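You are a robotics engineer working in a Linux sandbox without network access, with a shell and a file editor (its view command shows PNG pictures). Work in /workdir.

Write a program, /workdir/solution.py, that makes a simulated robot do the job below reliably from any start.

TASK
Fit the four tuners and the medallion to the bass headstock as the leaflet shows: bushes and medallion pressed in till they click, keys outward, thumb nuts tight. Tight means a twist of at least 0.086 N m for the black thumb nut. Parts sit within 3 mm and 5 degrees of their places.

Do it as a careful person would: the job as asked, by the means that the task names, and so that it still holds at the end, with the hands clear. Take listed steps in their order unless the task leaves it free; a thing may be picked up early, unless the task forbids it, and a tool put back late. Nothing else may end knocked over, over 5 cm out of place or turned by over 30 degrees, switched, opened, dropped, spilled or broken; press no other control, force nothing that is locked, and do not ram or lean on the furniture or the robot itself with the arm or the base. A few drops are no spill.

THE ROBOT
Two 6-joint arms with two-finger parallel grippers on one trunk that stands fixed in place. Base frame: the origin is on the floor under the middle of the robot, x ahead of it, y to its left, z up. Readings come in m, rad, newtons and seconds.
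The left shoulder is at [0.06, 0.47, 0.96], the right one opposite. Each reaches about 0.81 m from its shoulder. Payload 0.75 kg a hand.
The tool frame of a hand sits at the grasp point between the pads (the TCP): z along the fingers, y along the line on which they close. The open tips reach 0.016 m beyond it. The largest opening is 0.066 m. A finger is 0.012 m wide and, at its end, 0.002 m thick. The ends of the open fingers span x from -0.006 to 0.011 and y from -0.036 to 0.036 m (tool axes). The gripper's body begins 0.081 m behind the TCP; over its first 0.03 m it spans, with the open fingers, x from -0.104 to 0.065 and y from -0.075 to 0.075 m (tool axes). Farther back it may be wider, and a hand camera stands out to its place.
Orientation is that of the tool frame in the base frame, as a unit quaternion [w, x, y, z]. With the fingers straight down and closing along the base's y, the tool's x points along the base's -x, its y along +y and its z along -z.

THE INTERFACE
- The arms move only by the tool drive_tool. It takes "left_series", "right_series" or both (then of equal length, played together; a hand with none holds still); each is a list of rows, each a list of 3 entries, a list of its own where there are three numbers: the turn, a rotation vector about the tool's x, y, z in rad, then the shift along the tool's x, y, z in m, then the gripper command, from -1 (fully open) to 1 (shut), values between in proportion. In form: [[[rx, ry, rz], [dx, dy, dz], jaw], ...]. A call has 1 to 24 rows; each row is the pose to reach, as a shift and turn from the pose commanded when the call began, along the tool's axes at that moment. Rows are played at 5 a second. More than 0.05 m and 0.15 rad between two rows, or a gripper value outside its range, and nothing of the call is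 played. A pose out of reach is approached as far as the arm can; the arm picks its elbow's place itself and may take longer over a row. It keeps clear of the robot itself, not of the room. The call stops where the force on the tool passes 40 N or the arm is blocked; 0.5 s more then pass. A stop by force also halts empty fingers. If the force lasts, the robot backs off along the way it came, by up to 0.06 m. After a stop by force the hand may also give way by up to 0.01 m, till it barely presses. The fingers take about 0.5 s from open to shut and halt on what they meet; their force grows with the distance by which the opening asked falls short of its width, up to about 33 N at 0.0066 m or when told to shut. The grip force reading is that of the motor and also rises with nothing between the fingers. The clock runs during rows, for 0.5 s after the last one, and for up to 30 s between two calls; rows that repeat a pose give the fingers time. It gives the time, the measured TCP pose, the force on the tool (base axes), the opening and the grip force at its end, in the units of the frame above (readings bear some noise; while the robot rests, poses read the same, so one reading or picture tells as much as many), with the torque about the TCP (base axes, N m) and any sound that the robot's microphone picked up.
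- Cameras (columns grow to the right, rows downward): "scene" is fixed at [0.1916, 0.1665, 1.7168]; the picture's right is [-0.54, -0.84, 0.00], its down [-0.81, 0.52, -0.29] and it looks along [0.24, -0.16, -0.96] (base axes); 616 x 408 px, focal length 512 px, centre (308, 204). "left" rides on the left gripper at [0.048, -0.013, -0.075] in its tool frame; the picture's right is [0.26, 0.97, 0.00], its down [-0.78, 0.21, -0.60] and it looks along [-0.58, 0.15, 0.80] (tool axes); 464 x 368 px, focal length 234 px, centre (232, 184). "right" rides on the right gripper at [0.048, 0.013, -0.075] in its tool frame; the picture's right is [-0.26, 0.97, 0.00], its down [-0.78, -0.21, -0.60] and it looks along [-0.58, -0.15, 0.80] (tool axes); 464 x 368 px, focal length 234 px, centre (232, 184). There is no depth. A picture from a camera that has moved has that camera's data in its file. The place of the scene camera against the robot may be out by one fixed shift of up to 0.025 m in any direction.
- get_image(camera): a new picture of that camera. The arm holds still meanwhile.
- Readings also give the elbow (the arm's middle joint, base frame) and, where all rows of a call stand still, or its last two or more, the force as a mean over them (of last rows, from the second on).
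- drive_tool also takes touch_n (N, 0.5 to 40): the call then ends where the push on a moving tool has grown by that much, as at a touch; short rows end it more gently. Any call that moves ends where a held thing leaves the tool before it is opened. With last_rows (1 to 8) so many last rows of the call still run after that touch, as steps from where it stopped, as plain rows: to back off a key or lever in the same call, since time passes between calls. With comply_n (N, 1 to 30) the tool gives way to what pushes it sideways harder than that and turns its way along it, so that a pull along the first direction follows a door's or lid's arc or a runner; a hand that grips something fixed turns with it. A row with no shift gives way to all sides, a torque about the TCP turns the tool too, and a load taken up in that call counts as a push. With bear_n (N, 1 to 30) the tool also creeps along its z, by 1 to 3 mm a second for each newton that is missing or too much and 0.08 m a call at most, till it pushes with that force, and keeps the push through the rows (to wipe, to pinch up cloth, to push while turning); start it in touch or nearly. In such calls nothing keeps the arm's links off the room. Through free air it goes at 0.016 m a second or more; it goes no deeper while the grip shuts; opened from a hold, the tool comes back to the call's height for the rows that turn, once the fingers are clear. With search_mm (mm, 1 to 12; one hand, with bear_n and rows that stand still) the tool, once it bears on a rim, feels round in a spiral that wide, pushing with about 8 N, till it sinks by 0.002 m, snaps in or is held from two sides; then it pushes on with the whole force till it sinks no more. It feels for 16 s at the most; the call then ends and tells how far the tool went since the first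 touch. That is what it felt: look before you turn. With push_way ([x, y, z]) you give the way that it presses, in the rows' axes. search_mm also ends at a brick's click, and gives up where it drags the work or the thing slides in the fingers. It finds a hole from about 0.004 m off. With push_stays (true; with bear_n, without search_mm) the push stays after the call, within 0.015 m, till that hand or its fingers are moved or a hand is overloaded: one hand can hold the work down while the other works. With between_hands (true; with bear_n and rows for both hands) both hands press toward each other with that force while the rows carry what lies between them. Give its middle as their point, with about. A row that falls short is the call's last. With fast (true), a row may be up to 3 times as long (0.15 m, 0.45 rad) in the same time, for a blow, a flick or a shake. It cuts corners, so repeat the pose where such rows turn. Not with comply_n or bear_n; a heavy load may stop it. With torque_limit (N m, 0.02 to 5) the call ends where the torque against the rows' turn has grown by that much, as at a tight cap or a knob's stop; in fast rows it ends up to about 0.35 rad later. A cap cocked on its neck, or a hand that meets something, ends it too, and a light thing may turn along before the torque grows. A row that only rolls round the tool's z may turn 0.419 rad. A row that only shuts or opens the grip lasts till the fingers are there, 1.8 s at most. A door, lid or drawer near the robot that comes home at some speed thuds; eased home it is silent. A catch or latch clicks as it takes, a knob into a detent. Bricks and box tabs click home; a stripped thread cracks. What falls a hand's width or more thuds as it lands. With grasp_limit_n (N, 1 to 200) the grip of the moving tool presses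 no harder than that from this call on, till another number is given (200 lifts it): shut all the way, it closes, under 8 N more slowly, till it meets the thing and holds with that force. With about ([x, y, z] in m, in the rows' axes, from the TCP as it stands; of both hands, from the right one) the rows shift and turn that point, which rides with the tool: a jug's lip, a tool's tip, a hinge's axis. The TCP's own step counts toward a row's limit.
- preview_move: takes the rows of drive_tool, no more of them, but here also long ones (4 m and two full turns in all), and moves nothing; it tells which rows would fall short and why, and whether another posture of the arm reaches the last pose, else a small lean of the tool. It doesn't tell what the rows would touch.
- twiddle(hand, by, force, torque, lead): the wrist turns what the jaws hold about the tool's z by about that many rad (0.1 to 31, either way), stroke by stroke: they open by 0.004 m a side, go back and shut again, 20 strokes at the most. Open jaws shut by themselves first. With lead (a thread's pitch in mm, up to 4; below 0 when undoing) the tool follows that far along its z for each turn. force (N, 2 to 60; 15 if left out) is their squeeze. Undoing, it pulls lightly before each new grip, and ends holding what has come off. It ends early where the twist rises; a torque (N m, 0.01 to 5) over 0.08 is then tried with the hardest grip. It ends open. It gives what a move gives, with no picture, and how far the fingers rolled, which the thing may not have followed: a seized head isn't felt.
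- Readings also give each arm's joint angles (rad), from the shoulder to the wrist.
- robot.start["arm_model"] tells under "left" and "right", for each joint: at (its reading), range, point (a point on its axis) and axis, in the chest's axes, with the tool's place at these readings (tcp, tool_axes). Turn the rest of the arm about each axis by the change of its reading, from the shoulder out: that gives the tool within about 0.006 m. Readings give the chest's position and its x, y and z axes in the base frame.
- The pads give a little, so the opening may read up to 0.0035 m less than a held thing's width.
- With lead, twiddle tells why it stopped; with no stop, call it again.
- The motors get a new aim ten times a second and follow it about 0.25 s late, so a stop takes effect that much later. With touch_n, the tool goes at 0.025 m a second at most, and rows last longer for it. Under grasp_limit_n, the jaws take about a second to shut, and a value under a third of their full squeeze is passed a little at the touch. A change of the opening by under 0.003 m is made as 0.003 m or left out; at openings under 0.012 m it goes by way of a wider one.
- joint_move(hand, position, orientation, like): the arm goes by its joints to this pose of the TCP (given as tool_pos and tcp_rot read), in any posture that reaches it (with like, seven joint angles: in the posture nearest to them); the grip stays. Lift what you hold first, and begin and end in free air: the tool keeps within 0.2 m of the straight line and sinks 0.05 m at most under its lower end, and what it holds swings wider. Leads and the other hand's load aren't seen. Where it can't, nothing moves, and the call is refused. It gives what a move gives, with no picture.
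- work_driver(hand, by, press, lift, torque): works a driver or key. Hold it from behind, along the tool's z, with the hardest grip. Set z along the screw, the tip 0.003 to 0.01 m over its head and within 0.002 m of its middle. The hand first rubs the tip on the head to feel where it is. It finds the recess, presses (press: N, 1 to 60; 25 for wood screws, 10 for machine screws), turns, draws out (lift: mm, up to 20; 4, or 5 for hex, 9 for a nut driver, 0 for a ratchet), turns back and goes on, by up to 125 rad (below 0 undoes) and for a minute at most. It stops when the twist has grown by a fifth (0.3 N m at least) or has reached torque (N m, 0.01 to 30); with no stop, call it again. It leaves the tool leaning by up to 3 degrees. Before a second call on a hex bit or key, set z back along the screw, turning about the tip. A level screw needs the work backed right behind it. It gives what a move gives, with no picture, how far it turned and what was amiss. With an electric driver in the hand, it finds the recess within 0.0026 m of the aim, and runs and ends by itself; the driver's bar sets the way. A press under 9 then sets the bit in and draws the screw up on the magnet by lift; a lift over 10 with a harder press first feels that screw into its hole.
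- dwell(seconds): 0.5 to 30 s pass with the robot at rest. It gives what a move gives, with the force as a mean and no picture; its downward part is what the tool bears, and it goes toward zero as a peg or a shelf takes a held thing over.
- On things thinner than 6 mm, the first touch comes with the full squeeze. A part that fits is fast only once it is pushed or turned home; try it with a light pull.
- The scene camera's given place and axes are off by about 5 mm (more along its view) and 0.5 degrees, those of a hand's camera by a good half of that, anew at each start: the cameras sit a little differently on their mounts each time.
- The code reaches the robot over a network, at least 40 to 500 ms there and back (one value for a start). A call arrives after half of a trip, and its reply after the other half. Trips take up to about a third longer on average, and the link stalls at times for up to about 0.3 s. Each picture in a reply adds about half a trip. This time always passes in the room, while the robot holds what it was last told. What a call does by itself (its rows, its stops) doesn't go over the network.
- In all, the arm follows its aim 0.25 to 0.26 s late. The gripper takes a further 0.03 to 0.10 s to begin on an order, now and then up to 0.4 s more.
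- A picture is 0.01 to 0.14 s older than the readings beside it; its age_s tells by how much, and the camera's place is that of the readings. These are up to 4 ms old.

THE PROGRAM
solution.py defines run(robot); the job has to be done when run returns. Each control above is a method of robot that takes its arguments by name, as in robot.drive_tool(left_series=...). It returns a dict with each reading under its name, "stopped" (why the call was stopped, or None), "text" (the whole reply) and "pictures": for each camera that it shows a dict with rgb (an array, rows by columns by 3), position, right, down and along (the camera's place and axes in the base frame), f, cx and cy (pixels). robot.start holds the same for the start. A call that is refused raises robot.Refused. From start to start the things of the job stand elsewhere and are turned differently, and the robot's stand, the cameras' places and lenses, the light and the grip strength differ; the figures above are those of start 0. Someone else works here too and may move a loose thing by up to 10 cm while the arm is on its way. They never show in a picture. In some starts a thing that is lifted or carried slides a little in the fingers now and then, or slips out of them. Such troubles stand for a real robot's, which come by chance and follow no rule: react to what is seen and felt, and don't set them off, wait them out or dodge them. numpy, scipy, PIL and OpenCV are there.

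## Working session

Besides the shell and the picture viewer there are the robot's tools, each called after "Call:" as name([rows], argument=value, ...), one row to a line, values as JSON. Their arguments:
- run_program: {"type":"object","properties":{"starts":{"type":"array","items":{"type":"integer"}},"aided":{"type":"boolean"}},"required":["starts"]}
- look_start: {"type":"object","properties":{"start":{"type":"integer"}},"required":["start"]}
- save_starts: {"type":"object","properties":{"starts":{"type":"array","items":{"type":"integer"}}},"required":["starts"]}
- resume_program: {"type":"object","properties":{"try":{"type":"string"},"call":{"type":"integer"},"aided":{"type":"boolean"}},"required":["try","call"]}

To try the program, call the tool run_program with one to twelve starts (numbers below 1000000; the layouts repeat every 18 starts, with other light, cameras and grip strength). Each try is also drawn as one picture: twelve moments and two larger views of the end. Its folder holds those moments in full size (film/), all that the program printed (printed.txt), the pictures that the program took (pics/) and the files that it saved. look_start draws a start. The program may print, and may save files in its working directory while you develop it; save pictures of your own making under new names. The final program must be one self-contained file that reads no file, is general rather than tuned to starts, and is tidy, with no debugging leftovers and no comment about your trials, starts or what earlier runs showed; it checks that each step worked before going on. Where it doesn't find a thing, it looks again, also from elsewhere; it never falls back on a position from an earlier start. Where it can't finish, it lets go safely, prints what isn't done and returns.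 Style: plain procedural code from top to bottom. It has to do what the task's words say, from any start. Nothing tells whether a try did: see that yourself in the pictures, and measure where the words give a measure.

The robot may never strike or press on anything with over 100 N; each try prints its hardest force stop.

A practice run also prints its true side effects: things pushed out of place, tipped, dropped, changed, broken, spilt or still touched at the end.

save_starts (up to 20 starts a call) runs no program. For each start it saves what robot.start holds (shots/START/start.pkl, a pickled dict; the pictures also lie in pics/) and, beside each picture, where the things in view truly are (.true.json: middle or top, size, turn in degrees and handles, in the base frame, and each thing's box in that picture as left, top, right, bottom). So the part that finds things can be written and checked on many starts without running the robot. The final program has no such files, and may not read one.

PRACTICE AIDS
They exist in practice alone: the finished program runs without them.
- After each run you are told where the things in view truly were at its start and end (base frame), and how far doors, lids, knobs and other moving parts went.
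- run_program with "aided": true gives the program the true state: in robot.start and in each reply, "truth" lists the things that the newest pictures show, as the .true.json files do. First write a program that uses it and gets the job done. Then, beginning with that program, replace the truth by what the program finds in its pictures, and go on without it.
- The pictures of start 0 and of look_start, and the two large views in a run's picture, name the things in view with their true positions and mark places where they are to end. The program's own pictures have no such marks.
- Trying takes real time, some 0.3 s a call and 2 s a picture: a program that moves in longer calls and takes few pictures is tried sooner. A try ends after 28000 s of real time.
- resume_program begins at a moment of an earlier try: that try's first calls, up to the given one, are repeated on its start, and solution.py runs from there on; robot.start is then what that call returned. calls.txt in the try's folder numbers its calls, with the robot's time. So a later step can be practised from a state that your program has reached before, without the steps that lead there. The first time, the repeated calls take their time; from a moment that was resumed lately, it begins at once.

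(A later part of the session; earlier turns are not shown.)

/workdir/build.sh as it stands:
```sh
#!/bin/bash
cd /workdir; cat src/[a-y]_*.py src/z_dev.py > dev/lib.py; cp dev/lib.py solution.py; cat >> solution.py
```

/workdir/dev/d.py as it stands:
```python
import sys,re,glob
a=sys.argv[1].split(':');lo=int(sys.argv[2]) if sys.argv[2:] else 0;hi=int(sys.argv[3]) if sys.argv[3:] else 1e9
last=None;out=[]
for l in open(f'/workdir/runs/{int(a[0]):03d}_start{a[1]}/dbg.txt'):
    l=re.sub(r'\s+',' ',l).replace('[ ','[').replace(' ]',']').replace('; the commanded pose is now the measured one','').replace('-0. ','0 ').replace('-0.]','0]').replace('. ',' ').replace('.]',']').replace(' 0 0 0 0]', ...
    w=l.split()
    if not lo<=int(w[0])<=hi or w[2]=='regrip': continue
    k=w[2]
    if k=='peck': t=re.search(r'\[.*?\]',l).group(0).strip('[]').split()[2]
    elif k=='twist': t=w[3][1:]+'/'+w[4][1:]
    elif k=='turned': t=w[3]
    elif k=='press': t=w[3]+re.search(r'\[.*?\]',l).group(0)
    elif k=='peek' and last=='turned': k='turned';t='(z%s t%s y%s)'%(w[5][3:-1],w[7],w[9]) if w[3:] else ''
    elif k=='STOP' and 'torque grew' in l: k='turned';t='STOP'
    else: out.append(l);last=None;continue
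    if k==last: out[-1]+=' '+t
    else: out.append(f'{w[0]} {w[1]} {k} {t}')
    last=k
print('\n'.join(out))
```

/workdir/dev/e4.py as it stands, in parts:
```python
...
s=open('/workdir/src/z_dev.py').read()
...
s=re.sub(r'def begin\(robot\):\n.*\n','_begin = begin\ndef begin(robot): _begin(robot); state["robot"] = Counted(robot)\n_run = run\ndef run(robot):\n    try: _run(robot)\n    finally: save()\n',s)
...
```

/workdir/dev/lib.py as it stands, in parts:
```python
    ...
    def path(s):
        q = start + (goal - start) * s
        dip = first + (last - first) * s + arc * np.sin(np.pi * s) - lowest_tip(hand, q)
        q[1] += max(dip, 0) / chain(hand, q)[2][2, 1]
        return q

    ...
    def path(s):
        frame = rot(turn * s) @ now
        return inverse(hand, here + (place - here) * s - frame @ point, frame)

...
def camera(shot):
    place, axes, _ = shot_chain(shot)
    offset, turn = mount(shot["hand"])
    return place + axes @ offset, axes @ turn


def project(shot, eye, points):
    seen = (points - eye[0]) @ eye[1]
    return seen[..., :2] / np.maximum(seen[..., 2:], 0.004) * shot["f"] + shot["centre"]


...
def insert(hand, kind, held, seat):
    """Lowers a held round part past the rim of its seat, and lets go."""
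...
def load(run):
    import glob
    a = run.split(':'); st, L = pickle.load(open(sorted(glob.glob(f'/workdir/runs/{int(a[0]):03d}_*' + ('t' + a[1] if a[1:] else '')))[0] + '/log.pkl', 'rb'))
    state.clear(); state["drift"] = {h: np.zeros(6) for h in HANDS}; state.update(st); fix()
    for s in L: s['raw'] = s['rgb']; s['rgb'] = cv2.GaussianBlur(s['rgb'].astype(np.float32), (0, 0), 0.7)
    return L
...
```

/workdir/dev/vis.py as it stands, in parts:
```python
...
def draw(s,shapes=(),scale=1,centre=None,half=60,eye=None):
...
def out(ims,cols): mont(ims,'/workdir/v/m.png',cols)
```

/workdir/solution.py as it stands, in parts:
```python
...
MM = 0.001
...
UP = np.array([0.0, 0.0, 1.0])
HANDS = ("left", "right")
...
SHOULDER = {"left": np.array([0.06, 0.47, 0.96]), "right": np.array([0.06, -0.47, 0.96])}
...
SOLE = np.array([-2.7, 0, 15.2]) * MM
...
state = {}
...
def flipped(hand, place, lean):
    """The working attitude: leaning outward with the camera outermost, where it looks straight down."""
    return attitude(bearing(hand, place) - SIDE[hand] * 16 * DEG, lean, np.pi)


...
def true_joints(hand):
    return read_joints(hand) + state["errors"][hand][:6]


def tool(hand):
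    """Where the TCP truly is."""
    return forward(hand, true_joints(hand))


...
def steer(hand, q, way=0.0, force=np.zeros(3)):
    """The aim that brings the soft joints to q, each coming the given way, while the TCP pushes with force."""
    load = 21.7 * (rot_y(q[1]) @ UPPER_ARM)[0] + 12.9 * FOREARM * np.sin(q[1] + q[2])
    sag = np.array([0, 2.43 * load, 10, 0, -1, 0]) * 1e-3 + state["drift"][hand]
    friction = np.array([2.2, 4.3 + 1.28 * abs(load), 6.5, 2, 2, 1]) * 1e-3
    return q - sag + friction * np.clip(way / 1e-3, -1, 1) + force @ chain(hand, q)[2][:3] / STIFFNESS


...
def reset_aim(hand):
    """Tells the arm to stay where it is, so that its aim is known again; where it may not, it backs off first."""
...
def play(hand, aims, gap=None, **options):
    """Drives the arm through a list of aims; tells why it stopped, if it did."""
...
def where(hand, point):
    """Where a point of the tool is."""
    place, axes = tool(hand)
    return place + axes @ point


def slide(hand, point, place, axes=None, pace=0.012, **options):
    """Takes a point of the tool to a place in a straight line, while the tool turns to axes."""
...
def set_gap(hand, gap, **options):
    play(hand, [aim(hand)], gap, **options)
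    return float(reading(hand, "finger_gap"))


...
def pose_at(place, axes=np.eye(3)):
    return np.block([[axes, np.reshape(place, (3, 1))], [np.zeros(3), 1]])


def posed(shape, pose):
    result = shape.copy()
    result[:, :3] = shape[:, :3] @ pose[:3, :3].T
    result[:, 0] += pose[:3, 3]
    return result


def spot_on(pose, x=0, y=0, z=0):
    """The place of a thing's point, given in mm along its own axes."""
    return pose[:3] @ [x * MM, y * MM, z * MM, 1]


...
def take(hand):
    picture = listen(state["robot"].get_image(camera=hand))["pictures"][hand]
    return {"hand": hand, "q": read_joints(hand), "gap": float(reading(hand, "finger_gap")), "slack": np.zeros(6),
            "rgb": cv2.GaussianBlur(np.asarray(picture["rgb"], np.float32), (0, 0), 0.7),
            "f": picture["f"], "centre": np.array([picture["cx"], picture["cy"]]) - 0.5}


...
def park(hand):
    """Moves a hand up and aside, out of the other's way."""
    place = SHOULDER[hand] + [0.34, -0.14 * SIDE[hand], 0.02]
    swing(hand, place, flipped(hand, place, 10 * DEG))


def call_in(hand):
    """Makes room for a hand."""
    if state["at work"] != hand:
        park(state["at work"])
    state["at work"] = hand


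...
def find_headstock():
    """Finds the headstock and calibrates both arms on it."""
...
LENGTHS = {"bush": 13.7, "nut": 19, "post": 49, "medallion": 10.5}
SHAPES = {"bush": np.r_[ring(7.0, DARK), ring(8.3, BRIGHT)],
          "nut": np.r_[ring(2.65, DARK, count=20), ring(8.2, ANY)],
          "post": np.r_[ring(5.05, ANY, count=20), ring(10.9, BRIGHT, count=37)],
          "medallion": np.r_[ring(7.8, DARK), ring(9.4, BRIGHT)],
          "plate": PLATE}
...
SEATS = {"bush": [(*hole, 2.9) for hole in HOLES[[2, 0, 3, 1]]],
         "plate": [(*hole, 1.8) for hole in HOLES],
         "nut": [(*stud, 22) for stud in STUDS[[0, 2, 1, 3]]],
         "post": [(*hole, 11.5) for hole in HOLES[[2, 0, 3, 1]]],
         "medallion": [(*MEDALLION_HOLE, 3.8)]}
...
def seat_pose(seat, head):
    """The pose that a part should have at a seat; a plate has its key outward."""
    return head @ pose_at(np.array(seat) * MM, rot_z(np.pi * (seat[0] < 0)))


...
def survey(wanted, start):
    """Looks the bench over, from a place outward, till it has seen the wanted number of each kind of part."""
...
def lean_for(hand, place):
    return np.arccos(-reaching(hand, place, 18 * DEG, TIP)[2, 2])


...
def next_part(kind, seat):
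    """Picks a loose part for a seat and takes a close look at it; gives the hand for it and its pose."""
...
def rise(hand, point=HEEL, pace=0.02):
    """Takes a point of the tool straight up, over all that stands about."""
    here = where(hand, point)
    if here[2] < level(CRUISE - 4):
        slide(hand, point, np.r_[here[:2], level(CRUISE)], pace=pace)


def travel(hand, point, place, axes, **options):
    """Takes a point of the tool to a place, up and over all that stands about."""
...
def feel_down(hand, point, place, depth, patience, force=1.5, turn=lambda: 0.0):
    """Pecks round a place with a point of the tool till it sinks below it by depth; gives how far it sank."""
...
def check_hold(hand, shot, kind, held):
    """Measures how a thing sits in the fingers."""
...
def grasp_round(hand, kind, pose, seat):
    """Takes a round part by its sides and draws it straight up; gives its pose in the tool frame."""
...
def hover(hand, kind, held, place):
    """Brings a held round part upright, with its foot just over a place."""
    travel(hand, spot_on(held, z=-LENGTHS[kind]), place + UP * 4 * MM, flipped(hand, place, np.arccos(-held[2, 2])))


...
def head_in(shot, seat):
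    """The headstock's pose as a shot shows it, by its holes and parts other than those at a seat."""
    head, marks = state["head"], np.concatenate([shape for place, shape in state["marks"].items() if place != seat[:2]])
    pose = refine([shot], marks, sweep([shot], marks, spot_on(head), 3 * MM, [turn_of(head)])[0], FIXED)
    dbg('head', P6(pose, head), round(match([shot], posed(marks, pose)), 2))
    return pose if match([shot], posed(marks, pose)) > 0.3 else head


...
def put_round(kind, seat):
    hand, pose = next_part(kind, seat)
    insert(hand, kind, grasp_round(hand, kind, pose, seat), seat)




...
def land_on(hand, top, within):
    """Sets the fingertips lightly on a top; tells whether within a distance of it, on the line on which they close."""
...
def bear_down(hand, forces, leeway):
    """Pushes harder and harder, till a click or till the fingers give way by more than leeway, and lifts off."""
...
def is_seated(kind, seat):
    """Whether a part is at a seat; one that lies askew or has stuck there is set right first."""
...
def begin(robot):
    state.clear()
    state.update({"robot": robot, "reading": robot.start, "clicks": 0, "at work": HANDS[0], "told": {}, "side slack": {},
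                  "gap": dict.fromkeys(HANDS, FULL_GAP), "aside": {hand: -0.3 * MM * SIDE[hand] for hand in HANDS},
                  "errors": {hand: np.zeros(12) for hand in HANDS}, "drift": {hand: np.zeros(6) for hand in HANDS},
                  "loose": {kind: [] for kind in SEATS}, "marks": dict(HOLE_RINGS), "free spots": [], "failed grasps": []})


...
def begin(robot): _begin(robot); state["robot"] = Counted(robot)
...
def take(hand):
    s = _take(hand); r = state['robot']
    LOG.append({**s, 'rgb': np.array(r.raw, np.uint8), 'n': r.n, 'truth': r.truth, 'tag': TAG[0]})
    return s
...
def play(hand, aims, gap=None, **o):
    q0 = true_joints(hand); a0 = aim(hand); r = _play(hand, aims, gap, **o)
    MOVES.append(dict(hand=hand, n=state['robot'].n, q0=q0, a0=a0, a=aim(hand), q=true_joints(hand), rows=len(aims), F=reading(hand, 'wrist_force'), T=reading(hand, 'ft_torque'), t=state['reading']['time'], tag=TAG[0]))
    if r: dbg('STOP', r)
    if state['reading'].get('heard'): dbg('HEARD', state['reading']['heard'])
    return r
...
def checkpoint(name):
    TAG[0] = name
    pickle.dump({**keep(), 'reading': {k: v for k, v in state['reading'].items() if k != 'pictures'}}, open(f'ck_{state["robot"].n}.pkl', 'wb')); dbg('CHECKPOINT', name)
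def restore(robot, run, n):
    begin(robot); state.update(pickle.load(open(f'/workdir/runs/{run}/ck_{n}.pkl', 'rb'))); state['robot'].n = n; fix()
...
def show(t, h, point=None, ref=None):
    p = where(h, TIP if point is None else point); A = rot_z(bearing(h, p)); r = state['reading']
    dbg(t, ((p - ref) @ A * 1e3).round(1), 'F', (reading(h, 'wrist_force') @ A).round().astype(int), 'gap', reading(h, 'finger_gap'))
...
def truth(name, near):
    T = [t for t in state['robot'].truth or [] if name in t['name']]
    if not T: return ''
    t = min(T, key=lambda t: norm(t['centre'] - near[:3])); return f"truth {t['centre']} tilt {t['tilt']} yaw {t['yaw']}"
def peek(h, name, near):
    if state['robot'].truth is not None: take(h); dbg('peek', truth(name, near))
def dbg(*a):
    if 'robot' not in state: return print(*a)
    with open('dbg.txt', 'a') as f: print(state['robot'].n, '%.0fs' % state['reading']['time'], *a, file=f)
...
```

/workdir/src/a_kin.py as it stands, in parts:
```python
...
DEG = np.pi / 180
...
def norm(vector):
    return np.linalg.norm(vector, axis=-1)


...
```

```bash
cd /workdir; cat dev/vis.py | head -30; python - <<'E'
import sys; sys.path.insert(0,'dev')
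from lib import *
L=load('69:40')
print(len(L),[ (s['n'],s['hand'][0]) for s in L[:32]])
E
cat src/e_survey.py
```

```text
from lib import *
from mont import mont
def draw(s,shapes=(),scale=1,centre=None,half=60,eye=None):
    eye=camera(s) if eye is None else eye
    im=s['raw'][...,::-1];o=np.zeros(2)
    if centre is not None:
        c=project(s,eye,np.array(centre)) if len(centre)==3 else np.array(centre);o=(c-half).round();im=cv2.warpAffine(im,np.array([[1,0,-o[0]],[0,1,-o[1]]],float),(2*half,2*half))
    im=cv2.resize(im,None,fx=scale,fy=scale,interpolation=cv2.INTER_CUBIC if scale>1 else cv2.INTER_AREA)
    for k,sh in enumerate(shapes):
        for u in project(s,eye,sh[:,0] if sh.ndim==3 else sh):
            u=(u-o+0.5)*scale-0.5
            if abs(u).max()<5000: cv2.circle(im,(int(round(u[0])),int(round(u[1]))),1 if scale>1.9 else 0,[(0,255,0),(0,0,255),(255,0,255),(255,0,0)][k%4],-1)
    cv2.putText(im,f"{s['n']} {s['tag']}",(3,12),0,0.4,(0,255,0),1)
    return im
def out(ims,cols): mont(ims,'/workdir/v/m.png',cols)
95 [(6, 'l'), (8, 'l'), (10, 'l'), (12, 'l'), (14, 'l'), (16, 'l'), (18, 'l'), (20, 'l'), (22, 'l'), (24, 'l'), (27, 'l'), (32, 'r'), (34, 'r'), (36, 'r'), (38, 'r'), (40, 'r'), (42, 'r'), (44, 'r'), (46, 'r'), (48, 'r'), (50, 'r'), (53, 'r'), (58, 'l'), (61, 'l'), (63, 'l'), (65, 'l'), (69, 'l'), (76, 'l'), (80, 'l'), (86, 'l'), (91, 'l'), (93, 'l')]


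# ---------------------------------------------------------------- looking round

def reaching(hand, place, least=0.0, point=np.zeros(3), reach=EASY_REACH):
    """The working attitude with the least lean that brings a point of the tool to a place."""
    for lean in np.arange(least, 50 * DEG, DEG):
        axes = flipped(hand, place, lean)
        if norm(wrist_of(hand, place - axes @ point, axes)) <= reach:
            break
    return axes


def in_view(hand, distance, column=0.0):
    """The point of the tool frame that the camera shows just beyond the fingertips, at a distance."""
    offset, view = mount(hand)
    return offset + view @ [column, -0.37, 0.93] * distance


def viewpoint(hand, target, distance, lean=25 * DEG, turn=0.0, column=0.0):
    """The joint angles at which the camera shows target just beyond the fingertips."""
    point = in_view(hand, distance, column)
    for extra in np.arange(0, 40 * DEG, DEG):
        axes = flipped(hand, target, lean + extra) @ rot_z(SIDE[hand] * turn)
        place = target - axes @ point
        axes = flipped(hand, place, lean + extra) @ rot_z(SIDE[hand] * turn)
        if norm(wrist_of(hand, target - axes @ point, axes)) <= REACH:
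            break
    return inverse(hand, target - axes @ point, axes)


def look_at(hand, *view):
    call_in(hand)
    swing(hand, *forward(hand, viewpoint(hand, *view)), gap=FULL_GAP)
    return take(hand)


def look_across(hand, target, distance):
    """Takes three shots of a target between which only the first joint turns, so that they show heights truly."""
    call_in(hand)
    middle, shots = viewpoint(hand, target, distance), []
    step = np.eye(6)[0] * 0.2 * distance / norm((target - SHOULDER[hand])[:2])
    for count in (-1.3, -1, 0, 1):
        swing(hand, *forward(hand, middle + count * step), gap=FULL_GAP)
        if count >= -1:
            shots.append(take(hand))
    return shots


def look_from_side(hand, target):
    """Brings a hand's camera to where it sees the other hand's fingers from the side when they are at target."""
    lean = flipped(other_than(hand), target, np.pi / 2)[:, 2]
    axes = attitude(np.arctan2(lean[1], lean[0]) - SIDE[hand] * np.pi / 2, 62 * DEG, np.pi)
    swing(hand, target - axes @ in_view(hand, 0.19), axes, gap=FULL_GAP)


def park(hand):
    """Moves a hand up and aside, out of the other's way."""
    place = SHOULDER[hand] + [0.34, -0.14 * SIDE[hand], 0.02]
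    swing(hand, place, flipped(hand, place, 10 * DEG))


def call_in(hand):
    """Makes room for a hand."""
    if state["at work"] != hand:
        park(state["at work"])
    state["at work"] = hand


SEARCH_PLACES = np.array([(x, y, 0.99) for x in (0.48, 0.43, 0.52, 0.35) for y in (0.12, 0.17, 0.07, 0.24, 0.0, -0.08)])
HEAD_VIEWS = [(0.23, 22, 0, 0), (0.2, 40, 0, 0), (0.19, 25, 0, 0.4), (0.19, 25, 0, -0.4), (0.19, 10, 60, 0),
              (0.17, 0, 0, 0), (0.15, 28, 0, 0), (0.15, 12, 0, 0)]


def first_view(hand):
    """A shot that shows the headstock's holes, or None."""
    call_in(hand)
    for attempt, place in enumerate(SEARCH_PLACES):
        if "head" in state:
            shot = look_at(hand, spot_on(state["head"]), 0.24 - 0.02 * (attempt % 4), 27 * DEG, 0, 0.2 * np.sin(attempt))
        else:
            swing(hand, place, reaching(hand, place, 28 * DEG, reach=REACH))
            shot = take(hand)
        calibrate_mount(hand, [shot])
        if mark_holes(shot):
            return shot
    return None


def slack_in(shot):
    """How far the joints have given way in the posture of a shot of the bare headstock."""
    rough = sweep([shot], BARE_HEAD, spot_on(state["head"]), 0.02, [turn_of(state["head"])])[0]
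    seen = refine([shot], ALL_HOLES, rough, np.repeat([5 * MM, 1.5 * DEG], 3), (5, 3, 2, 2))
    pose = state["head"] @ np.linalg.inv(seen) @ pose_at(*shot_chain(shot)[:2])
    dbg('SIDE', P6(seen, state["head"]), match([shot], posed(BARE_HEAD, seen)))
    return wrap(inverse(shot["hand"], spot_on(pose), pose[:3, :3]) - shot["q"] - state["errors"][shot["hand"]][:6])


def find_headstock():
    """Finds the headstock and calibrates both arms on it."""
    shots, side_shots = [], []
    for hand in HANDS:
        own = [first_view(hand)]
        if own[0] is None:
            raise RuntimeError("the headstock is not to be seen")
        shots += own
        for distance, lean, turn, column in HEAD_VIEWS:
            adjust(shots)
            own.append(look_at(hand, spot_on(state["head"]), distance, lean * DEG, turn * DEG, column))
            if mark_holes(own[-1]):
                shots.append(own[-1])
        set_gap(hand, 22 * MM)
        calibrate_mount(hand, own[::-1] + [take(hand)])
        adjust(shots)
        look_from_side(hand, spot_on(state["head"], z=45))
        side_shots.append(take(hand))
    state["head"] = max(state["head"], state["head"] @ pose_at(np.zeros(3), rot_z(np.pi)),
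                        key=lambda pose: match(shots, posed(BARE_HEAD, pose)))
    calibrate_arms(shots)
    for shot in side_shots:
        state["side slack"][shot["hand"]] = slack_in(shot)
    dbg('CAL', P6(state["head"], pose_at([0.533, 0.063, 0.784])), np.array([np.median(abs(s['miss'])) for s in shots]), state['errors']['left'][:6] / DEG, state['errors']['right'][:6] / DEG)


def edge_directions(image):
    """How clearly each pixel lies on an edge, as a complex number at twice the angle of the edge's normal."""
    slope = (cv2.Sobel(image, -1, 1, 0) + 1j * cv2.Sobel(image, -1, 0, 1)) / 8
    return np.sum(slope**2, 2) / (np.sum(abs(slope)**2, 2) + 60)


def edges_at(shot, pixels):
    if "edges" not in shot:
        edges = edge_directions(shot["rgb"])
        shot["edges"] = np.dstack([edges.real, edges.imag])
    return sample(shot["edges"], pixels) @ [1, 1j]


def match(shots, shape):
    """How well the edges in some shots run along a placed shape, where it is in view: 1 at the best."""
    total, count = 0, 0
    for shot in shots:
        pixels, normals = outline_pixels(shot, camera(shot), shape)
        free = sample(clear_view(shot), pixels[None], cv2.INTER_NEAREST)
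        total += np.sum(free * edges_at(shot, pixels[None]) * (normals @ [1, -1j])**2).real
        count += max(free.sum(), 0.4 * len(shape))
    return total / count


def sweep(shots, shape, centre, radius, turns=(0.0,), count=1):
    """The poses near centre, and at its height, at which a shape best matches the edges in some shots."""
    pitch = max(0.5 * MM, 0.8 * norm(centre - camera(shots[0])[0]) / shots[0]["f"])
    size = norm(shape[:, 0, :2]).max()
    half = int((radius + size) / pitch) + 6
    grid = centre + np.dstack([*np.meshgrid(*[np.arange(-half, half + 1)] * 2), np.zeros((2 * half + 1,) * 2)]) * pitch
    views = []
    for shot in shots:
        pixels = project(shot, camera(shot), grid)
        free = cv2.erode(sample(clear_view(shot), pixels, cv2.INTER_NEAREST), np.ones((3, 3)))
        views.append((shot, camera(shot), edge_directions(sample(shot["rgb"], pixels, cv2.INTER_CUBIC)) * free))
    best, best_turn = np.full(grid.shape[:2], -np.inf), np.zeros(grid.shape[:2])
    for turn in turns:
        model, score = posed(shape, pose_at(centre, rot_z(turn))), 0
        for shot, eye, edges in views:
            flat = on_level(shot, project(shot, eye, model[:, 0]), centre[2]) - centre
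            cells = (flat[:, :2] / pitch).round().astype(int)
            span = abs(cells).max()
            stencil = np.zeros((2 * span + 1,) * 2, np.complex64)
            np.add.at(stencil, (cells[:, 1] + span, cells[:, 0] + span), (model[:, 1, :2] @ [1, 1j])**2)
            score += cv2.filter2D(edges.real, -1, stencil.real) + cv2.filter2D(edges.imag, -1, stencil.imag)
        best_turn[score > best] = turn
        best = np.maximum(best, score)
    best[norm(grid - centre) > radius] = -np.inf
    found = []
    while len(found) < count and best.max() > -np.inf:
        cell = np.unravel_index(best.argmax(), best.shape)
        found.append(pose_at(grid[cell], rot_z(best_turn[cell])))
        best[norm(grid - grid[cell]) < min(size, 0.02)] = -np.inf
    return found


RESTING = np.r_[3 * MM, 3 * MM, 0.03 * MM, 0.05 * DEG, 0.05 * DEG, 5 * DEG]


def refine(shots, shape, pose, doubt=RESTING, reaches=(3, 2, 1.5)):
    """Fits a thing's pose to its edges in some shots, starting from a pose that is about right."""
    change, doubt = np.zeros(6), np.array(doubt)**-2.0
    views = [(shot, camera(shot), clear_view(shot)) for shot in shots]
    for reach in reaches:
        matrix, pull, model = np.diag(doubt), doubt * change, posed(shape, moved(pose, change))
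        for shot, eye, free in views:
            found, pixels, normals = trace(shot, eye, model, reach, free)
            miss, slope = misfit(shot, eye, model[found, 0], pixels, normals)
            rows = about(spot_on(pose) + change[:3], model[found, 0], slope)
            matrix += rows.T * trust(miss) @ rows
            pull += rows.T * trust(miss) @ miss
        change -= np.linalg.solve(matrix, pull)
    return moved(pose, change)
```

```bash
cd /workdir; cat > /tmp/a.py <<'E'
import sys; sys.path.insert(0,'dev')
from vis import *
L=load('68:122')
nut=np.array([0.361,-0.07,0.770])
S=[]
for s in L:
    if s['n']<1030:
        u=project(s,camera(s),nut); d=nut-camera(s)[0]
        if 30<u[0]<430 and 30<u[1]<330 and d@camera(s)[1][:,2]>0: S.append((np.arccos(-d[2]/norm(d))/DEG,norm(d),s))
S.sort(key=lambda x:-x[0])
print([(round(a),round(d,2),s['n']) for a,d,s in S][:30])
pick=S[:2]+sorted(S,key=lambda x:x[1])[:2]
ims=[draw(s,(),4,nut,50) for _,_,s in pick]
T=[s for s in L if s['tag']=='nut'][:40]
print([(s['n'],s['hand'][0],round(s['gap'],3)) for s in T][:20])
H=[s for s in T if 0.012<s['gap']<0.02][:2]
ims+=[draw(s,(),2.5,(250,200),80) for s in H]
out(ims,3)
E
python /tmp/a.py
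```

```text
[(49, np.float64(0.28), 27), (48, np.float64(0.29), 40), (45, np.float64(0.28), 60), (45, np.float64(0.35), 8), (40, np.float64(0.27), 38), (39, np.float64(0.38), 6), (38, np.float64(0.27), 14), (38, np.float64(0.3), 34), (35, np.float64(0.31), 32), (30, np.float64(0.23), 62), (26, np.float64(0.22), 66), (22, np.float64(0.22), 58), (7, np.float64(0.2), 64)]
[(1026, 'l', 0.066), (1028, 'l', 0.066), (1030, 'l', 0.066), (1033, 'l', 0.066), (1035, 'l', 0.066), (1037, 'l', 0.066), (1040, 'l', 0.034), (1046, 'l', 0.017), (1050, 'l', 0.017), (1055, 'l', 0.017), (1060, 'l', 0.066), (1062, 'l', 0.066), (1064, 'l', 0.066), (1066, 'l', 0.066), (1163, 'l', 0.066), (1165, 'l', 0.066), (1167, 'l', 0.066), (1170, 'l', 0.066), (1172, 'l', 0.066), (1174, 'l', 0.066)]
```

View /workdir/v/m.png

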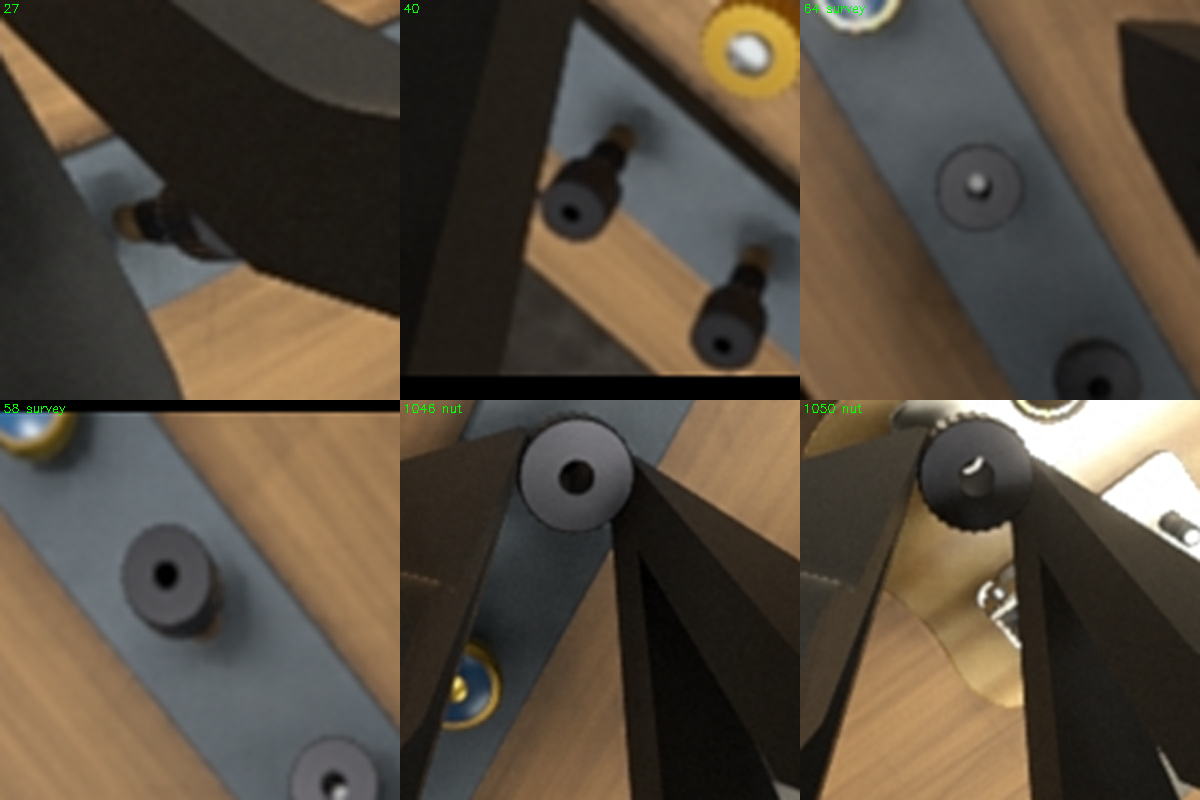

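```bash
cd /workdir; cp -r src dev/src_068; cat > dev/x_d.py <<'E'

def _run(robot):
    begin(robot)
    for hand in HANDS: reset_aim(hand)
    for hand in HANDS: park(hand)
    find_headstock()
    survey({'bush': 4, 'nut': 4}, SHOULDER['right'])
    for seat in SEATS['bush']:
        checkpoint('bush'); put_round('bush', seat); is_seated('bush', seat)
        state["marks"][seat[:2]] = posed(SHAPES['bush'], seat_pose(seat, np.eye(4)))
    checkpoint('drift')
    hand, pose = next_part('nut', SEATS['nut'][0])
    held = grasp_round(hand, 'nut', pose, max(SEATS['bush'], key=lambda s: lean_for(hand, spot_on(state['head'], *s))))
    for seat, off in zip(SEATS['bush'], [(0, 0), (1.3, 0), (0, 1.3), (-1, -1)]):
        top = spot_on(state['head'], *seat) + UP * MM
        hover(hand, 'nut', held, top)
        shot = take(hand)
        held, top = check_hold(hand, shot, 'nut', held), spot_on(head_in(shot, seat), *seat) + np.r_[off, 1] * MM
        foot = spot_on(held, z=-19)
        feel_down(hand, foot, top, 14 * MM, 2)
        peek(hand, 'bush', top); dbg(truth('nut', top))
        clicks, q, start, axes = state["clicks"], true_joints(hand), where(hand, foot), tool(hand)[1]
        for force in range(5, 31, 3):
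            stopped = play(hand, [steer(hand, q, np.eye(6)[1], -UP * force)] * 2)
            show('press %d' % force, hand, foot, start)
            if state['clicks'] > clicks or force > 28: peek(hand, 'bush', top); dbg(truth('nut', top))
            if stopped or (state['clicks'] > clicks and seat != SEATS['bush'][0]): break
            clicks = state['clicks']
        play(hand, [steer(hand, q)] * 2)
        rise(hand, foot, 0.008)
    checkpoint('back')
    place = spot_on(pose, z=-19)
    hover(hand, 'nut', held, place + UP * 10 * MM)
    held = check_hold(hand, take(hand), 'nut', held)
    feel_down(hand, spot_on(held, z=-19), place, 3 * MM, 8, 2.5)
    set_gap(hand, 0.025); rise(hand); peek(hand, 'nut', place)
E
./build.sh < dev/x_d.py && python -m py_compile solution.py && echo ok
```

```text
ok
```

Call:
run_program(starts=[122,40], aided=true)

```text
start 122: the program ran to its end; ended at 409 s after 333 calls; force stops 2, the hardest at 40 N; side effects: none; picture: runs/070_start122/film.png
truly, at the start (base frame, m): tuner plate middle [0.461, 0.171, 0.746], turned -117.0 degrees; geared string post middle [0.441, -0.069, 0.769], turned -90.0 degrees; tuner plate middle [0.409, 0.295, 0.746], turned -127.0 degrees; geared string post middle [0.441, -0.123, 0.769], turned -90.0 degrees; tuner plate middle [0.591, 0.203, 0.746], turned -87.0 degrees; geared string post middle [0.441, -0.177, 0.769], turned -90.0 degrees; tuner plate middle [0.697, 0.299, 0.746], turned -47.0 degrees; geared string post middle [0.441, -0.231, 0.769], turned -90.0 degrees; brass bush middle [0.358, 0.165, 0.757], turned -92.0 degrees; black thumb nut middle [0.361, -0.07, 0.766], turned -90.0 degrees; brass bush middle [0.368, 0.115, 0.757], turned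 -98.0 degrees; black thumb nut middle [0.361, -0.12, 0.766], turned -90.0 degrees; brass bush middle [0.361, 0.08, 0.757], turned -90.0 degrees; black thumb nut middle [0.361, -0.17, 0.766], turned -90.0 degrees; brass bush middle [0.353, 0.016, 0.757], turned -89.0 degrees; black thumb nut middle [0.361, -0.22, 0.766], turned -90.0 degrees
truly, at the end (base frame, m): geared string post middle [0.441, -0.069, 0.769], turned -90.0 degrees; geared string post middle [0.441, -0.123, 0.769], turned -90.0 degrees; geared string post middle [0.441, -0.177, 0.769], turned -90.0 degrees; tuner plate middle [0.697, 0.299, 0.746], turned -47.0 degrees; geared string post middle [0.441, -0.231, 0.769], turned -90.0 degrees; black thumb nut middle [0.301, -0.103, 0.749], turned -136.0 degrees; black thumb nut middle [0.361, -0.12, 0.766], turned -90.0 degrees; black thumb nut middle [0.361, -0.17, 0.766], turned -90.0 degrees; black thumb nut middle [0.361, -0.22, 0.766], turned -90.0 degrees; round blue medallion middle [0.361, -0.02, 0.757], turned -90.0 degrees; tuner leaflet middle [0.712, -0.062, 0.873], turned -87.0 degrees

start 40: the program ran to its end; ended at 475 s after 364 calls; force stops 1, the hardest at 40 N; side effects: none; picture: runs/070_start40/film.png
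truly, at the start (base frame, m): tuner plate middle [0.46, 0.17, 0.746], turned -61.0 degrees; geared string post middle [0.441, -0.069, 0.769], turned -90.0 degrees; tuner plate middle [0.473, 0.305, 0.746], turned -94.0 degrees; geared string post middle [0.441, -0.123, 0.769], turned -90.0 degrees; tuner plate middle [0.576, 0.202, 0.746], turned -76.0 degrees; geared string post middle [0.441, -0.177, 0.769], turned -90.0 degrees; tuner plate middle [0.614, 0.349, 0.746], turned -57.0 degrees; geared string post middle [0.441, -0.231, 0.769], turned -90.0 degrees; brass bush middle [0.349, 0.189, 0.757], turned -89.0 degrees; black thumb nut middle [0.361, -0.07, 0.766], turned -90.0 degrees; brass bush middle [0.361, 0.13, 0.757], turned -90.0 degrees; black thumb nut middle [0.361, -0.12, 0.766], turned -90.0 degrees; brass bush middle [0.365, 0.096, 0.757], turned -93.0 degrees; black thumb nut middle [0.361, -0.17, 0.766], turned -90.0 degrees; brass bush middle [0.361, 0.03, 0.757], turned -90.0 degrees; black thumb nut middle [0.361, -0.22, 0.766], turned -90.0 degrees
truly, at the end (base frame, m): tuner plate middle [0.46, 0.17, 0.746], turned -61.0 degrees; geared string post middle [0.441, -0.069, 0.769], turned -90.0 degrees; tuner plate middle [0.473, 0.305, 0.746], turned -94.0 degrees; geared string post middle [0.441, -0.123, 0.769], turned -90.0 degrees; tuner plate middle [0.576, 0.202, 0.746], turned -76.0 degrees; tuner plate middle [0.614, 0.349, 0.746], turned -57.0 degrees; geared string post middle [0.441, -0.231, 0.769], turned -90.0 degrees; brass bush middle [0.512, 0.108, 0.78], turned -72.0 degrees; black thumb nut middle [0.362, -0.07, 0.766], turned -78.0 degrees; brass bush middle [0.554, 0.088, 0.781], turned -76.0 degrees; black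 thumb nut middle [0.361, -0.12, 0.766], turned -90.0 degrees; brass bush middle [0.512, 0.038, 0.781], turned -91.0 degrees; black thumb nut middle [0.361, -0.17, 0.766], turned -90.0 degrees; brass bush middle [0.554, 0.018, 0.781], turned -78.0 degrees; black thumb nut middle [0.361, -0.22, 0.766], turned -90.0 degrees; round blue medallion middle [0.361, -0.02, 0.757], turned -90.0 degrees
```

```bash
cd /workdir; for s in 122 40; do n=$(grep "CHECKPOINT drift" runs/070_start$s/dbg.txt | cut -d' ' -f1); echo == $s; python dev/d.py 70:$s $n 2000 | cut -c1-250 | grep -v " head "; done
```

```text
== 122
204 263s sight3 [0.2 -0.4 0.1 0 0 0] 0.85
204 263s placed 0.85 [0.554, 0.018, 0.781] tilt 0 yaw -73.0
204 263s CHECKPOINT drift
211 270s sight3 [1.2 -2.1] 0.77
211 270s FETCH nut left lean 26
214 273s sight1 [0 -0.1] 0.82
217 278s at [-0.3 0.3 -0.7] F [-6 0 0] gap 0.0335
219 278s hold [0.3 0] 0.82 tilt 0.0 gap 0.0169 [0.361, -0.07, 0.767] tilt 0 yaw -90.0
220 281s held [1.2 0.5 59] F [4 -1 -1] gap 0.0169
223 285s hold [0 0] 0.85 tilt 0.4 gap 0.0169 [0.511, 0.107, 0.803] tilt 1 yaw -68.0
224 287s peck 3.9 1.1 0.5 -1.2 -1.9 -4.7 -6.8 -10 -10.9 -11.1 -11.2 -11.1
236 300s peek [0.512, 0.108, 0.781] tilt 0 yaw -83.0
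236 300s [0.512, 0.107, 0.788] tilt 0 yaw -67.0
237 302s press 5[0 -0.3 -0.3] 8[0.3 -0.3 -0.5] 11[0.2 -0.7 -0.5] 14[0.2 -1 -0.7]
241 306s HEARD snap
241 306s press 17[-0.2 -0.8 -2.5]
242 306s peek [0.512, 0.108, 0.78] tilt 0 yaw -82.0
242 306s [0.512, 0.107, 0.787] tilt 0 yaw -66.0
243 307s press 20[-0.3 -0.8 -2.7] 23[-0.5 -0.8 -3] 26[-1.1 -0.5 -3.6] 29[-0.9 -0.7 -3.7]
247 310s peek [0.512, 0.108, 0.78] tilt 0 yaw -81.0
247 310s [0.512, 0.107, 0.787] tilt 0 yaw -64.0
252 317s hold [-0.2 -0.4] 0.79 tilt 0.5 gap 0.0166 [0.554, 0.087, 0.807] tilt 1 yaw -64.0
253 318s peck 2.6 0.6 -2.1 -2.8 -3.3 -3.5 -3.6 -3.6
261 327s peek [0.554, 0.088, 0.781] tilt 0 yaw -89.0
261 327s [0.556, 0.087, 0.797] tilt 1 yaw -62.0
262 328s press 5[0.8 0.1 -0.5] 8[0.1 0.3 -2.2] 11[0.1 0.2 -2.4] 14[0 0.2 -2.8] 17[-3.3 -0.2 -8.6] 20[-3.2 -0.1 -8.8] 23[-2.9 -0.3 -9.3] 26[-2.8 -0.4 -9.5] 29[-2.8 -0.5 -9.8]
271 337s peek [0.554, 0.088, 0.782] tilt 4 yaw -93.0
271 337s [0.554, 0.088, 0.791] tilt 15 yaw -57.0
276 343s hold [-0.8 1.6] 0.63 tilt 0.4 gap 0.0162 [0.513, 0.037, 0.807] tilt 16 yaw -62.0
277 345s peck 1.1 -2 -5.5 -5.4 -5.5 -5.7
283 351s peek [0.512, 0.038, 0.781] tilt 2 yaw -81.0
283 351s [0.515, 0.037, 0.798] tilt 16 yaw -61.0
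284 352s press 5[0.2 -0.3 -0.7] 8[0.1 -0.5 -0.9] 11[0.1 -0.7 -1.2] 14[-0.1 -1.1 -1.4]
290 358s STOP stopped in row 2 (left hand): the force on the tool passed its limit at 40 N (the readings are from after the stop)
290 358s press 17[-3.9 -1.1 -7.4]
295 365s hold [3.6 1.3] 0.1 tilt 0.6 gap 0.0162 [0.554, 0.016, 0.81] tilt 39 yaw -58.0
296 366s peck -1.7 -3.6 -8.9 -9.7 -9.9 -10.1 -10.4
303 374s peek [0.554, 0.018, 0.781] tilt 6 yaw -76.0
303 374s [0.551, 0.011, 0.798] tilt 40 yaw -57.0
304 375s press 5[0.1 -0.2 -0.5] 8[0.1 -0.3 -1] 11[-1.5 -0.9 -3.9] 14[-1.3 -0.9 -4] 17[-1.5 -1 -4.1] 20[-1.5 -1 -4.1] 23[-1.4 -1.2 -4.3] 26[-1.3 -1.3 -4.6]
314 386s STOP stopped in row 2 (left hand): the force on the tool passed its limit at 40 N (the readings are from after the stop)
314 386s press 29[-0.6 -0.7 -2.5]
315 386s peek [0.554, 0.018, 0.781] tilt 0 yaw -73.0
315 386s [0.551, 0.011, 0.797] tilt 53 yaw -58.0
317 389s CHECKPOINT back
320 393s hold [-0.9 0.6] 0.12 tilt 0.5 gap 0.0162 [0.359, -0.073, 0.793] tilt 53 yaw -78.0
321 394s peck 15.4 13.7 10.8 9.1 7.8 5.9 2.1 -0.8 -1.3 -3.8
333 409s peek [0.361, -0.12, 0.766] tilt 0 yaw -90.0
== 40
219 298s sight3 [0.2 -0.4 0.8 0 0 0] 0.86
219 298s placed 0.86 [0.554, 0.018, 0.781] tilt 0 yaw -86.0
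219 298s CHECKPOINT drift
226 306s sight3 [-2 -0.3 0.3 0 0 0] 0.74
226 306s FETCH nut left lean 29
229 309s sight1 [-0.3 -0.1] 0.83
235 318s at [0.4 0.6 0.8] F [0 1 0] gap 0.0338
237 319s hold [-0.2 -0.2] 0.82 tilt 0.0 gap 0.0167 [0.361, -0.07, 0.767] tilt 0 yaw -90.0
238 322s held [-0.5 0.7 59.2] F [3 0 -1] gap 0.0167
241 326s hold [0 0] 0.83 tilt 0.1 gap 0.0167 [0.512, 0.107, 0.805] tilt 1 yaw -67.0
242 328s peck 2.7 1 -0.9 -3.4 -4.1 -5.2 -7.7 -9.8 -10.3 -10.1 -10.1
253 341s peek [0.512, 0.108, 0.781] tilt 1 yaw -82.0
253 341s [0.513, 0.108, 0.788] tilt 1 yaw -68.0
254 342s press 5[0.3 0 -0.4] 8[0.4 -0.2 -0.3] 11[0.6 -0.2 -0.5] 14[0.2 0 -3] 17[0 0 -3.4] 20[-0.5 0.1 -3.7]
260 349s HEARD snap
260 349s press 23[-0.7 0.3 -4.1]
261 349s peek [0.512, 0.108, 0.78] tilt 0 yaw -72.0
261 349s [0.512, 0.108, 0.787] tilt 1 yaw -58.0
262 350s press 26[-0.7 0.4 -4.1] 29[-0.8 0.4 -4.1]
264 351s peek [0.512, 0.108, 0.78] tilt 0 yaw -72.0
264 351s [0.512, 0.108, 0.787] tilt 1 yaw -58.0
269 358s hold [-0.3 -0.2] 0.8 tilt 0.2 gap 0.0163 [0.554, 0.088, 0.807] tilt 2 yaw -56.0
270 360s peck 2.1 0.2 -0.8 -5 -9.9 -11.8 -11.9 -12.7 -12.9 -13 -13.2
281 373s peek [0.554, 0.088, 0.781] tilt 0 yaw -76.0
281 373s [0.555, 0.086, 0.788] tilt 3 yaw -58.0
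282 375s press 5[-0.3 0 0.1] 8[-0.2 0 -0.1] 11[-0.1 0.1 -0.2] 14[-0.1 0.2 -0.1] 17[-0.1 0.2 -0.1] 20[-0.2 0.2 0] 23[-0.1 0.2 -0.1] 26[-0.1 0.3 -0.2] 29[-0.1 0.3 -0.3]
291 384s peek [0.554, 0.088, 0.781] tilt 1 yaw -76.0
291 384s [0.554, 0.086, 0.788] tilt 3 yaw -59.0
296 391s hold [0 0] 0.81 tilt 0.3 gap 0.0163 [0.513, 0.038, 0.805] tilt 1 yaw -61.0
297 393s peck 1.7 -0.4 -1.2 -1.4 -3.2 -5.7 -8.8 -9.5 -9.5 -13.1 -13 -13 -13
310 409s peek [0.512, 0.038, 0.781] tilt 0 yaw -92.0
310 409s [0.512, 0.039, 0.788] tilt 1 yaw -63.0
311 410s press 5[0 -0.1 -0.2] 8[0.1 -0.1 -0.3] 11[0 0 -0.4] 14[0 0.1 -0.4] 17[-0.5 0.1 -0.9] 20[-0.5 0.1 -0.9] 23[-0.9 0.1 -0.9] 26[-0.8 0.1 -0.9] 29[-0.7 0.2 -1]
320 419s peek [0.512, 0.038, 0.781] tilt 1 yaw -91.0
320 419s [0.511, 0.039, 0.787] tilt 1 yaw -62.0
325 426s hold [0 0 0 0 0 0.1] 0.77 tilt 0.4 gap 0.0163 [0.553, 0.02, 0.802] tilt 1 yaw -60.0
326 428s peck -3.3 -6.3 -9.5 -11.3 -12.3 -12.5 -11.9 -11.8
334 437s peek [0.554, 0.018, 0.781] tilt 0 yaw -77.0
334 437s [0.553, 0.018, 0.789] tilt 1 yaw -61.0
335 438s press 5[0.3 0.1 -0.5] 8[0.9 0 -1.1] 11[1 0.1 -1.4] 14[1.1 0.3 -1.3] 17[0.9 0.3 -1.4] 20[1 0.2 -1.4] 23[1 0.3 -1.5]
344 448s STOP stopped in row 2 (left hand): the force on the tool passed its limit at 40 N (the readings are from after the stop)
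344 448s press 26[1.3 0.4 -1.1]
346 452s CHECKPOINT back
350 457s hold [0.1 -0.1] 0.7 tilt 0.1 gap 0.0163 [0.363, -0.071, 0.786] tilt 2 yaw -78.0
351 459s peck 13.8 9.1 7.4 6.2 6.7 3.1 2.3 -1.6 -1 -2.7 -3.3
364 475s peek [0.362, -0.07, 0.766] tilt 0 yaw -78.0
```

```bash
cd /workdir; cat > dev/x_d2.py <<'E'

KIND, HEADS, RUN, CALL = 'KKK', {'nut': 8, 'medallion': 3.8}, 'RRR', NNN
def _run(robot):
    restore(robot, RUN, CALL); kind = KIND
    checkpoint('drift')
    hand, pose = next_part(kind, SEATS['nut'][0] if kind == 'nut' else SEATS[kind][0]); hand = 'left'; call_in(hand)
    home = pose
    for seat, off in zip(SEATS['bush'], [(1.2, 0), (-1.2, 0), (0, 1.2), (0, 0)]):
        held = grasp_round(hand, kind, pose, seat)
        top = spot_on(state['head'], *seat) + UP * MM
        hover(hand, kind, held, top)
        shot = take(hand)
        held, top = check_hold(hand, shot, kind, held), spot_on(head_in(shot, seat), *seat) + UP * MM
        feel_down(hand, spot_on(held, z=-HEADS[kind]), top, 0, 2)
        set_gap(hand, 0.028); slide(hand, SOLE, where(hand, SOLE) + UP * 0.014)
        crown = top + UP * HEADS[kind] * MM
        axes = flipped(hand, top, lean_for(hand, top))
        travel(hand, SOLE, crown + UP * 5 * MM, axes, gap=0.0086)
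        shot = take(hand); dbg(truth(kind, top), truth('bush', top))
        top = spot_on(head_in(shot, seat), *seat) + UP * MM; crown = top + UP * HEADS[kind] * MM
        clicks = state['clicks']
        for o in (off, (0, 0), (0, 0)):
            state['aside'][hand] = 0
            if land_on(hand, crown + flipped(hand, top, 0) @ np.r_[o, 0] * MM, 0.8 * MM):
                bear_down(hand, range(5, 30, 3), 1.5 * MM)
            if state['clicks'] > clicks: break
        rise(hand)
        pose = pose_at(crown - UP * MM)
    held = grasp_round(hand, kind, pose, seat)
    checkpoint('back')
    place = spot_on(home, z=-LENGTHS[kind])
    hover(hand, kind, held, place + UP * 10 * MM)
    held = check_hold(hand, take(hand), kind, held)
    feel_down(hand, spot_on(held, z=-LENGTHS[kind]), place, 0, 8, 2.5)
    set_gap(hand, 0.027); rise(hand); peek(hand, kind, place)
E
sed 's/KKK/nut/; s/RRR/070_start122/; s/NNN/204/' dev/x_d2.py | ./build.sh && python -m py_compile solution.py && echo ok
```

```text
ok
```

Call:
resume_program(try="070_start122", call=204, aided=true)

```text
start 122: the program ran to its end; ended at 463 s after 174 calls; force stops 0; side effects: none; picture: runs/071_start122/film.png
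truly, at the start (base frame, m): tuner plate middle [0.461, 0.171, 0.746], turned -117.0 degrees; geared string post middle [0.441, -0.069, 0.769], turned -90.0 degrees; tuner plate middle [0.409, 0.295, 0.746], turned -127.0 degrees; geared string post middle [0.441, -0.123, 0.769], turned -90.0 degrees; tuner plate middle [0.591, 0.203, 0.746], turned -87.0 degrees; geared string post middle [0.441, -0.177, 0.769], turned -90.0 degrees; tuner plate middle [0.697, 0.299, 0.746], turned -47.0 degrees; geared string post middle [0.441, -0.231, 0.769], turned -90.0 degrees; brass bush middle [0.358, 0.165, 0.757], turned -92.0 degrees; black thumb nut middle [0.361, -0.07, 0.766], turned -90.0 degrees; brass bush middle [0.368, 0.115, 0.757], turned -98.0 degrees; black thumb nut middle [0.361, -0.12, 0.766], turned -90.0 degrees; brass bush middle [0.361, 0.08, 0.757], turned -90.0 degrees; black thumb nut middle [0.361, -0.17, 0.766], turned -90.0 degrees; brass bush middle [0.353, 0.016, 0.757], turned -89.0 degrees; black thumb nut middle [0.361, -0.22, 0.766], turned -90.0 degrees
truly, at the end (base frame, m): geared string post middle [0.441, -0.069, 0.769], turned -90.0 degrees; tuner plate middle [0.591, 0.203, 0.746], turned -87.0 degrees; geared string post middle [0.441, -0.177, 0.769], turned -90.0 degrees; tuner plate middle [0.697, 0.299, 0.746], turned -47.0 degrees; geared string post middle [0.441, -0.231, 0.769], turned -90.0 degrees; black thumb nut middle [0.361, -0.07, 0.766], turned -85.0 degrees; black thumb nut middle [0.361, -0.12, 0.766], turned -90.0 degrees; black thumb nut middle [0.361, -0.17, 0.766], turned -90.0 degrees; black thumb nut middle [0.361, -0.22, 0.766], turned -90.0 degrees; round blue medallion middle [0.361, -0.02, 0.757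], turned -90.0 degrees; tuner leaflet middle [0.712, -0.062, 0.873], turned -87.0 degrees
```

```bash
cd /workdir; python dev/d.py 71:122 | cut -c1-170 | grep -v " head \|sight\|FETCH\| at \|held\|aside"
```

```text
204 263s CHECKPOINT drift
218 278s hold [0.2 0.2] 0.88 tilt 0.0 gap 0.0169 [0.361, -0.07, 0.767] tilt 0 yaw -90.0
222 284s hold [0.1 0] 0.71 tilt 0.0 gap 0.0169 [0.513, 0.107, 0.801] tilt 0 yaw -67.0
223 286s peck 10.1 7.2 3.3 2.5 1.9 0.3 0.2 0.2 0.5
235 299s [0.511, 0.107, 0.788] tilt 0 yaw -67.0 [0.512, 0.108, 0.781] tilt 0 yaw -85.0
240 306s peck 1.8 1.3 1.3
242 308s over [0.9 -0.3 1.3] F [2 1 1] gap 0.0097
243 309s press 5[0.1 -0.3 -0.4] 8[0.9 -0.3 -0.5] 11[0.4 -0.3 -0.7] 14[0.3 -0.2 -0.8]
247 314s HEARD snap
247 314s press 17[0.2 -0.3 -2.1]
248 314s peek [0.512, 0.108, 0.78] tilt 0 yaw -84.0
257 323s hold [0.2 -0.7] 0.68 tilt 0.0 gap 0.0166 [0.512, 0.107, 0.787] tilt 0 yaw -66.0
261 329s hold [0 0 0 0 0 -0.1] 0.6 tilt 0.4 gap 0.0166 [0.554, 0.088, 0.802] tilt 0 yaw -65.0
262 330s peck 12.2 9.9 6.2 3.9 2 0.7 0 0 0
274 344s [0.554, 0.087, 0.788] tilt 0 yaw -64.0 [0.554, 0.088, 0.781] tilt 0 yaw -86.0
277 348s peck 1.7 1.7 1.6 3
280 352s over [0 0.3 3] F [-12 0 1] gap 0.0094
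281 353s press 5[0.5 0 -1.7]
282 353s peek [0.554, 0.088, 0.781] tilt 0 yaw -85.0
285 357s peck 1.7 1.6 1.6 1.3
288 361s over [1 -0.3 1.3] F [-1 0 3] gap 0.0094
289 362s press 5[0 -0.2 -0.3] 8[0.8 -0.4 -0.8] 11[1 -0.5 -1.1] 14[1.2 -0.3 -1.4]
293 366s HEARD snap
293 366s press 17[0.5 -0.3 -1.9]
294 366s peek [0.554, 0.088, 0.78] tilt 0 yaw -84.0
304 377s hold [-0.4 -0.4] 0.6 tilt 0.0 gap 0.0166 [0.554, 0.087, 0.787] tilt 0 yaw -63.0
308 382s hold [0 0] 0.76 tilt 0.0 gap 0.0166 [0.51, 0.037, 0.802] tilt 0 yaw -69.0
309 384s peck 8.3 1.5 0.1 0.1 0
317 393s [0.512, 0.036, 0.788] tilt 0 yaw -69.0 [0.512, 0.038, 0.781] tilt 0 yaw -80.0
321 398s peck 2.2 2.1 2.1
323 401s over [0 0.4 2.1] F [-8 0 2] gap 0.0094
324 402s press 5[1 -0.5 -0.6] 8[0.6 -0.6 -0.9]
326 404s HEARD snap
326 404s press 11[0.3 -0.3 -2.1]
327 404s peek [0.512, 0.038, 0.78] tilt 0 yaw -81.0
335 413s hold [-0.3 -0.1] 0.87 tilt 0.0 gap 0.0166 [0.511, 0.037, 0.787] tilt 0 yaw -69.0
339 418s hold [0 0] 0.84 tilt 0.3 gap 0.0166 [0.552, 0.018, 0.802] tilt 0 yaw -68.0
340 420s peck 11.9 8.1 6.3 4.6 4.7 0.6 0
350 431s [0.555, 0.017, 0.788] tilt 0 yaw -66.0 [0.554, 0.018, 0.781] tilt 0 yaw -72.0
353 435s peck 2.1 2 1.8
355 437s over [0.7 0.3 1.8] F [2 0 3] gap 0.0094
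356 438s press 5[0 -0.1 -0.5] 8[0.1 -0.2 -0.8]
358 440s HEARD snap
358 440s press 11[0 -0.1 -1.9]
359 440s peek [0.554, 0.018, 0.78] tilt 0 yaw -72.0
367 448s hold [-0.8 0] 0.85 tilt 0.0 gap 0.0166 [0.555, 0.017, 0.788] tilt 0 yaw -66.0
368 451s CHECKPOINT back
371 455s hold [0.1 0 0 0 0 0.1] 0.9 tilt 0.2 gap 0.0166 [0.361, -0.069, 0.781] tilt 1 yaw -84.0
372 456s peck 9.2 4.7 1.3 -1.4
378 463s peek [0.361, -0.07, 0.766] tilt 0 yaw -85.0
```

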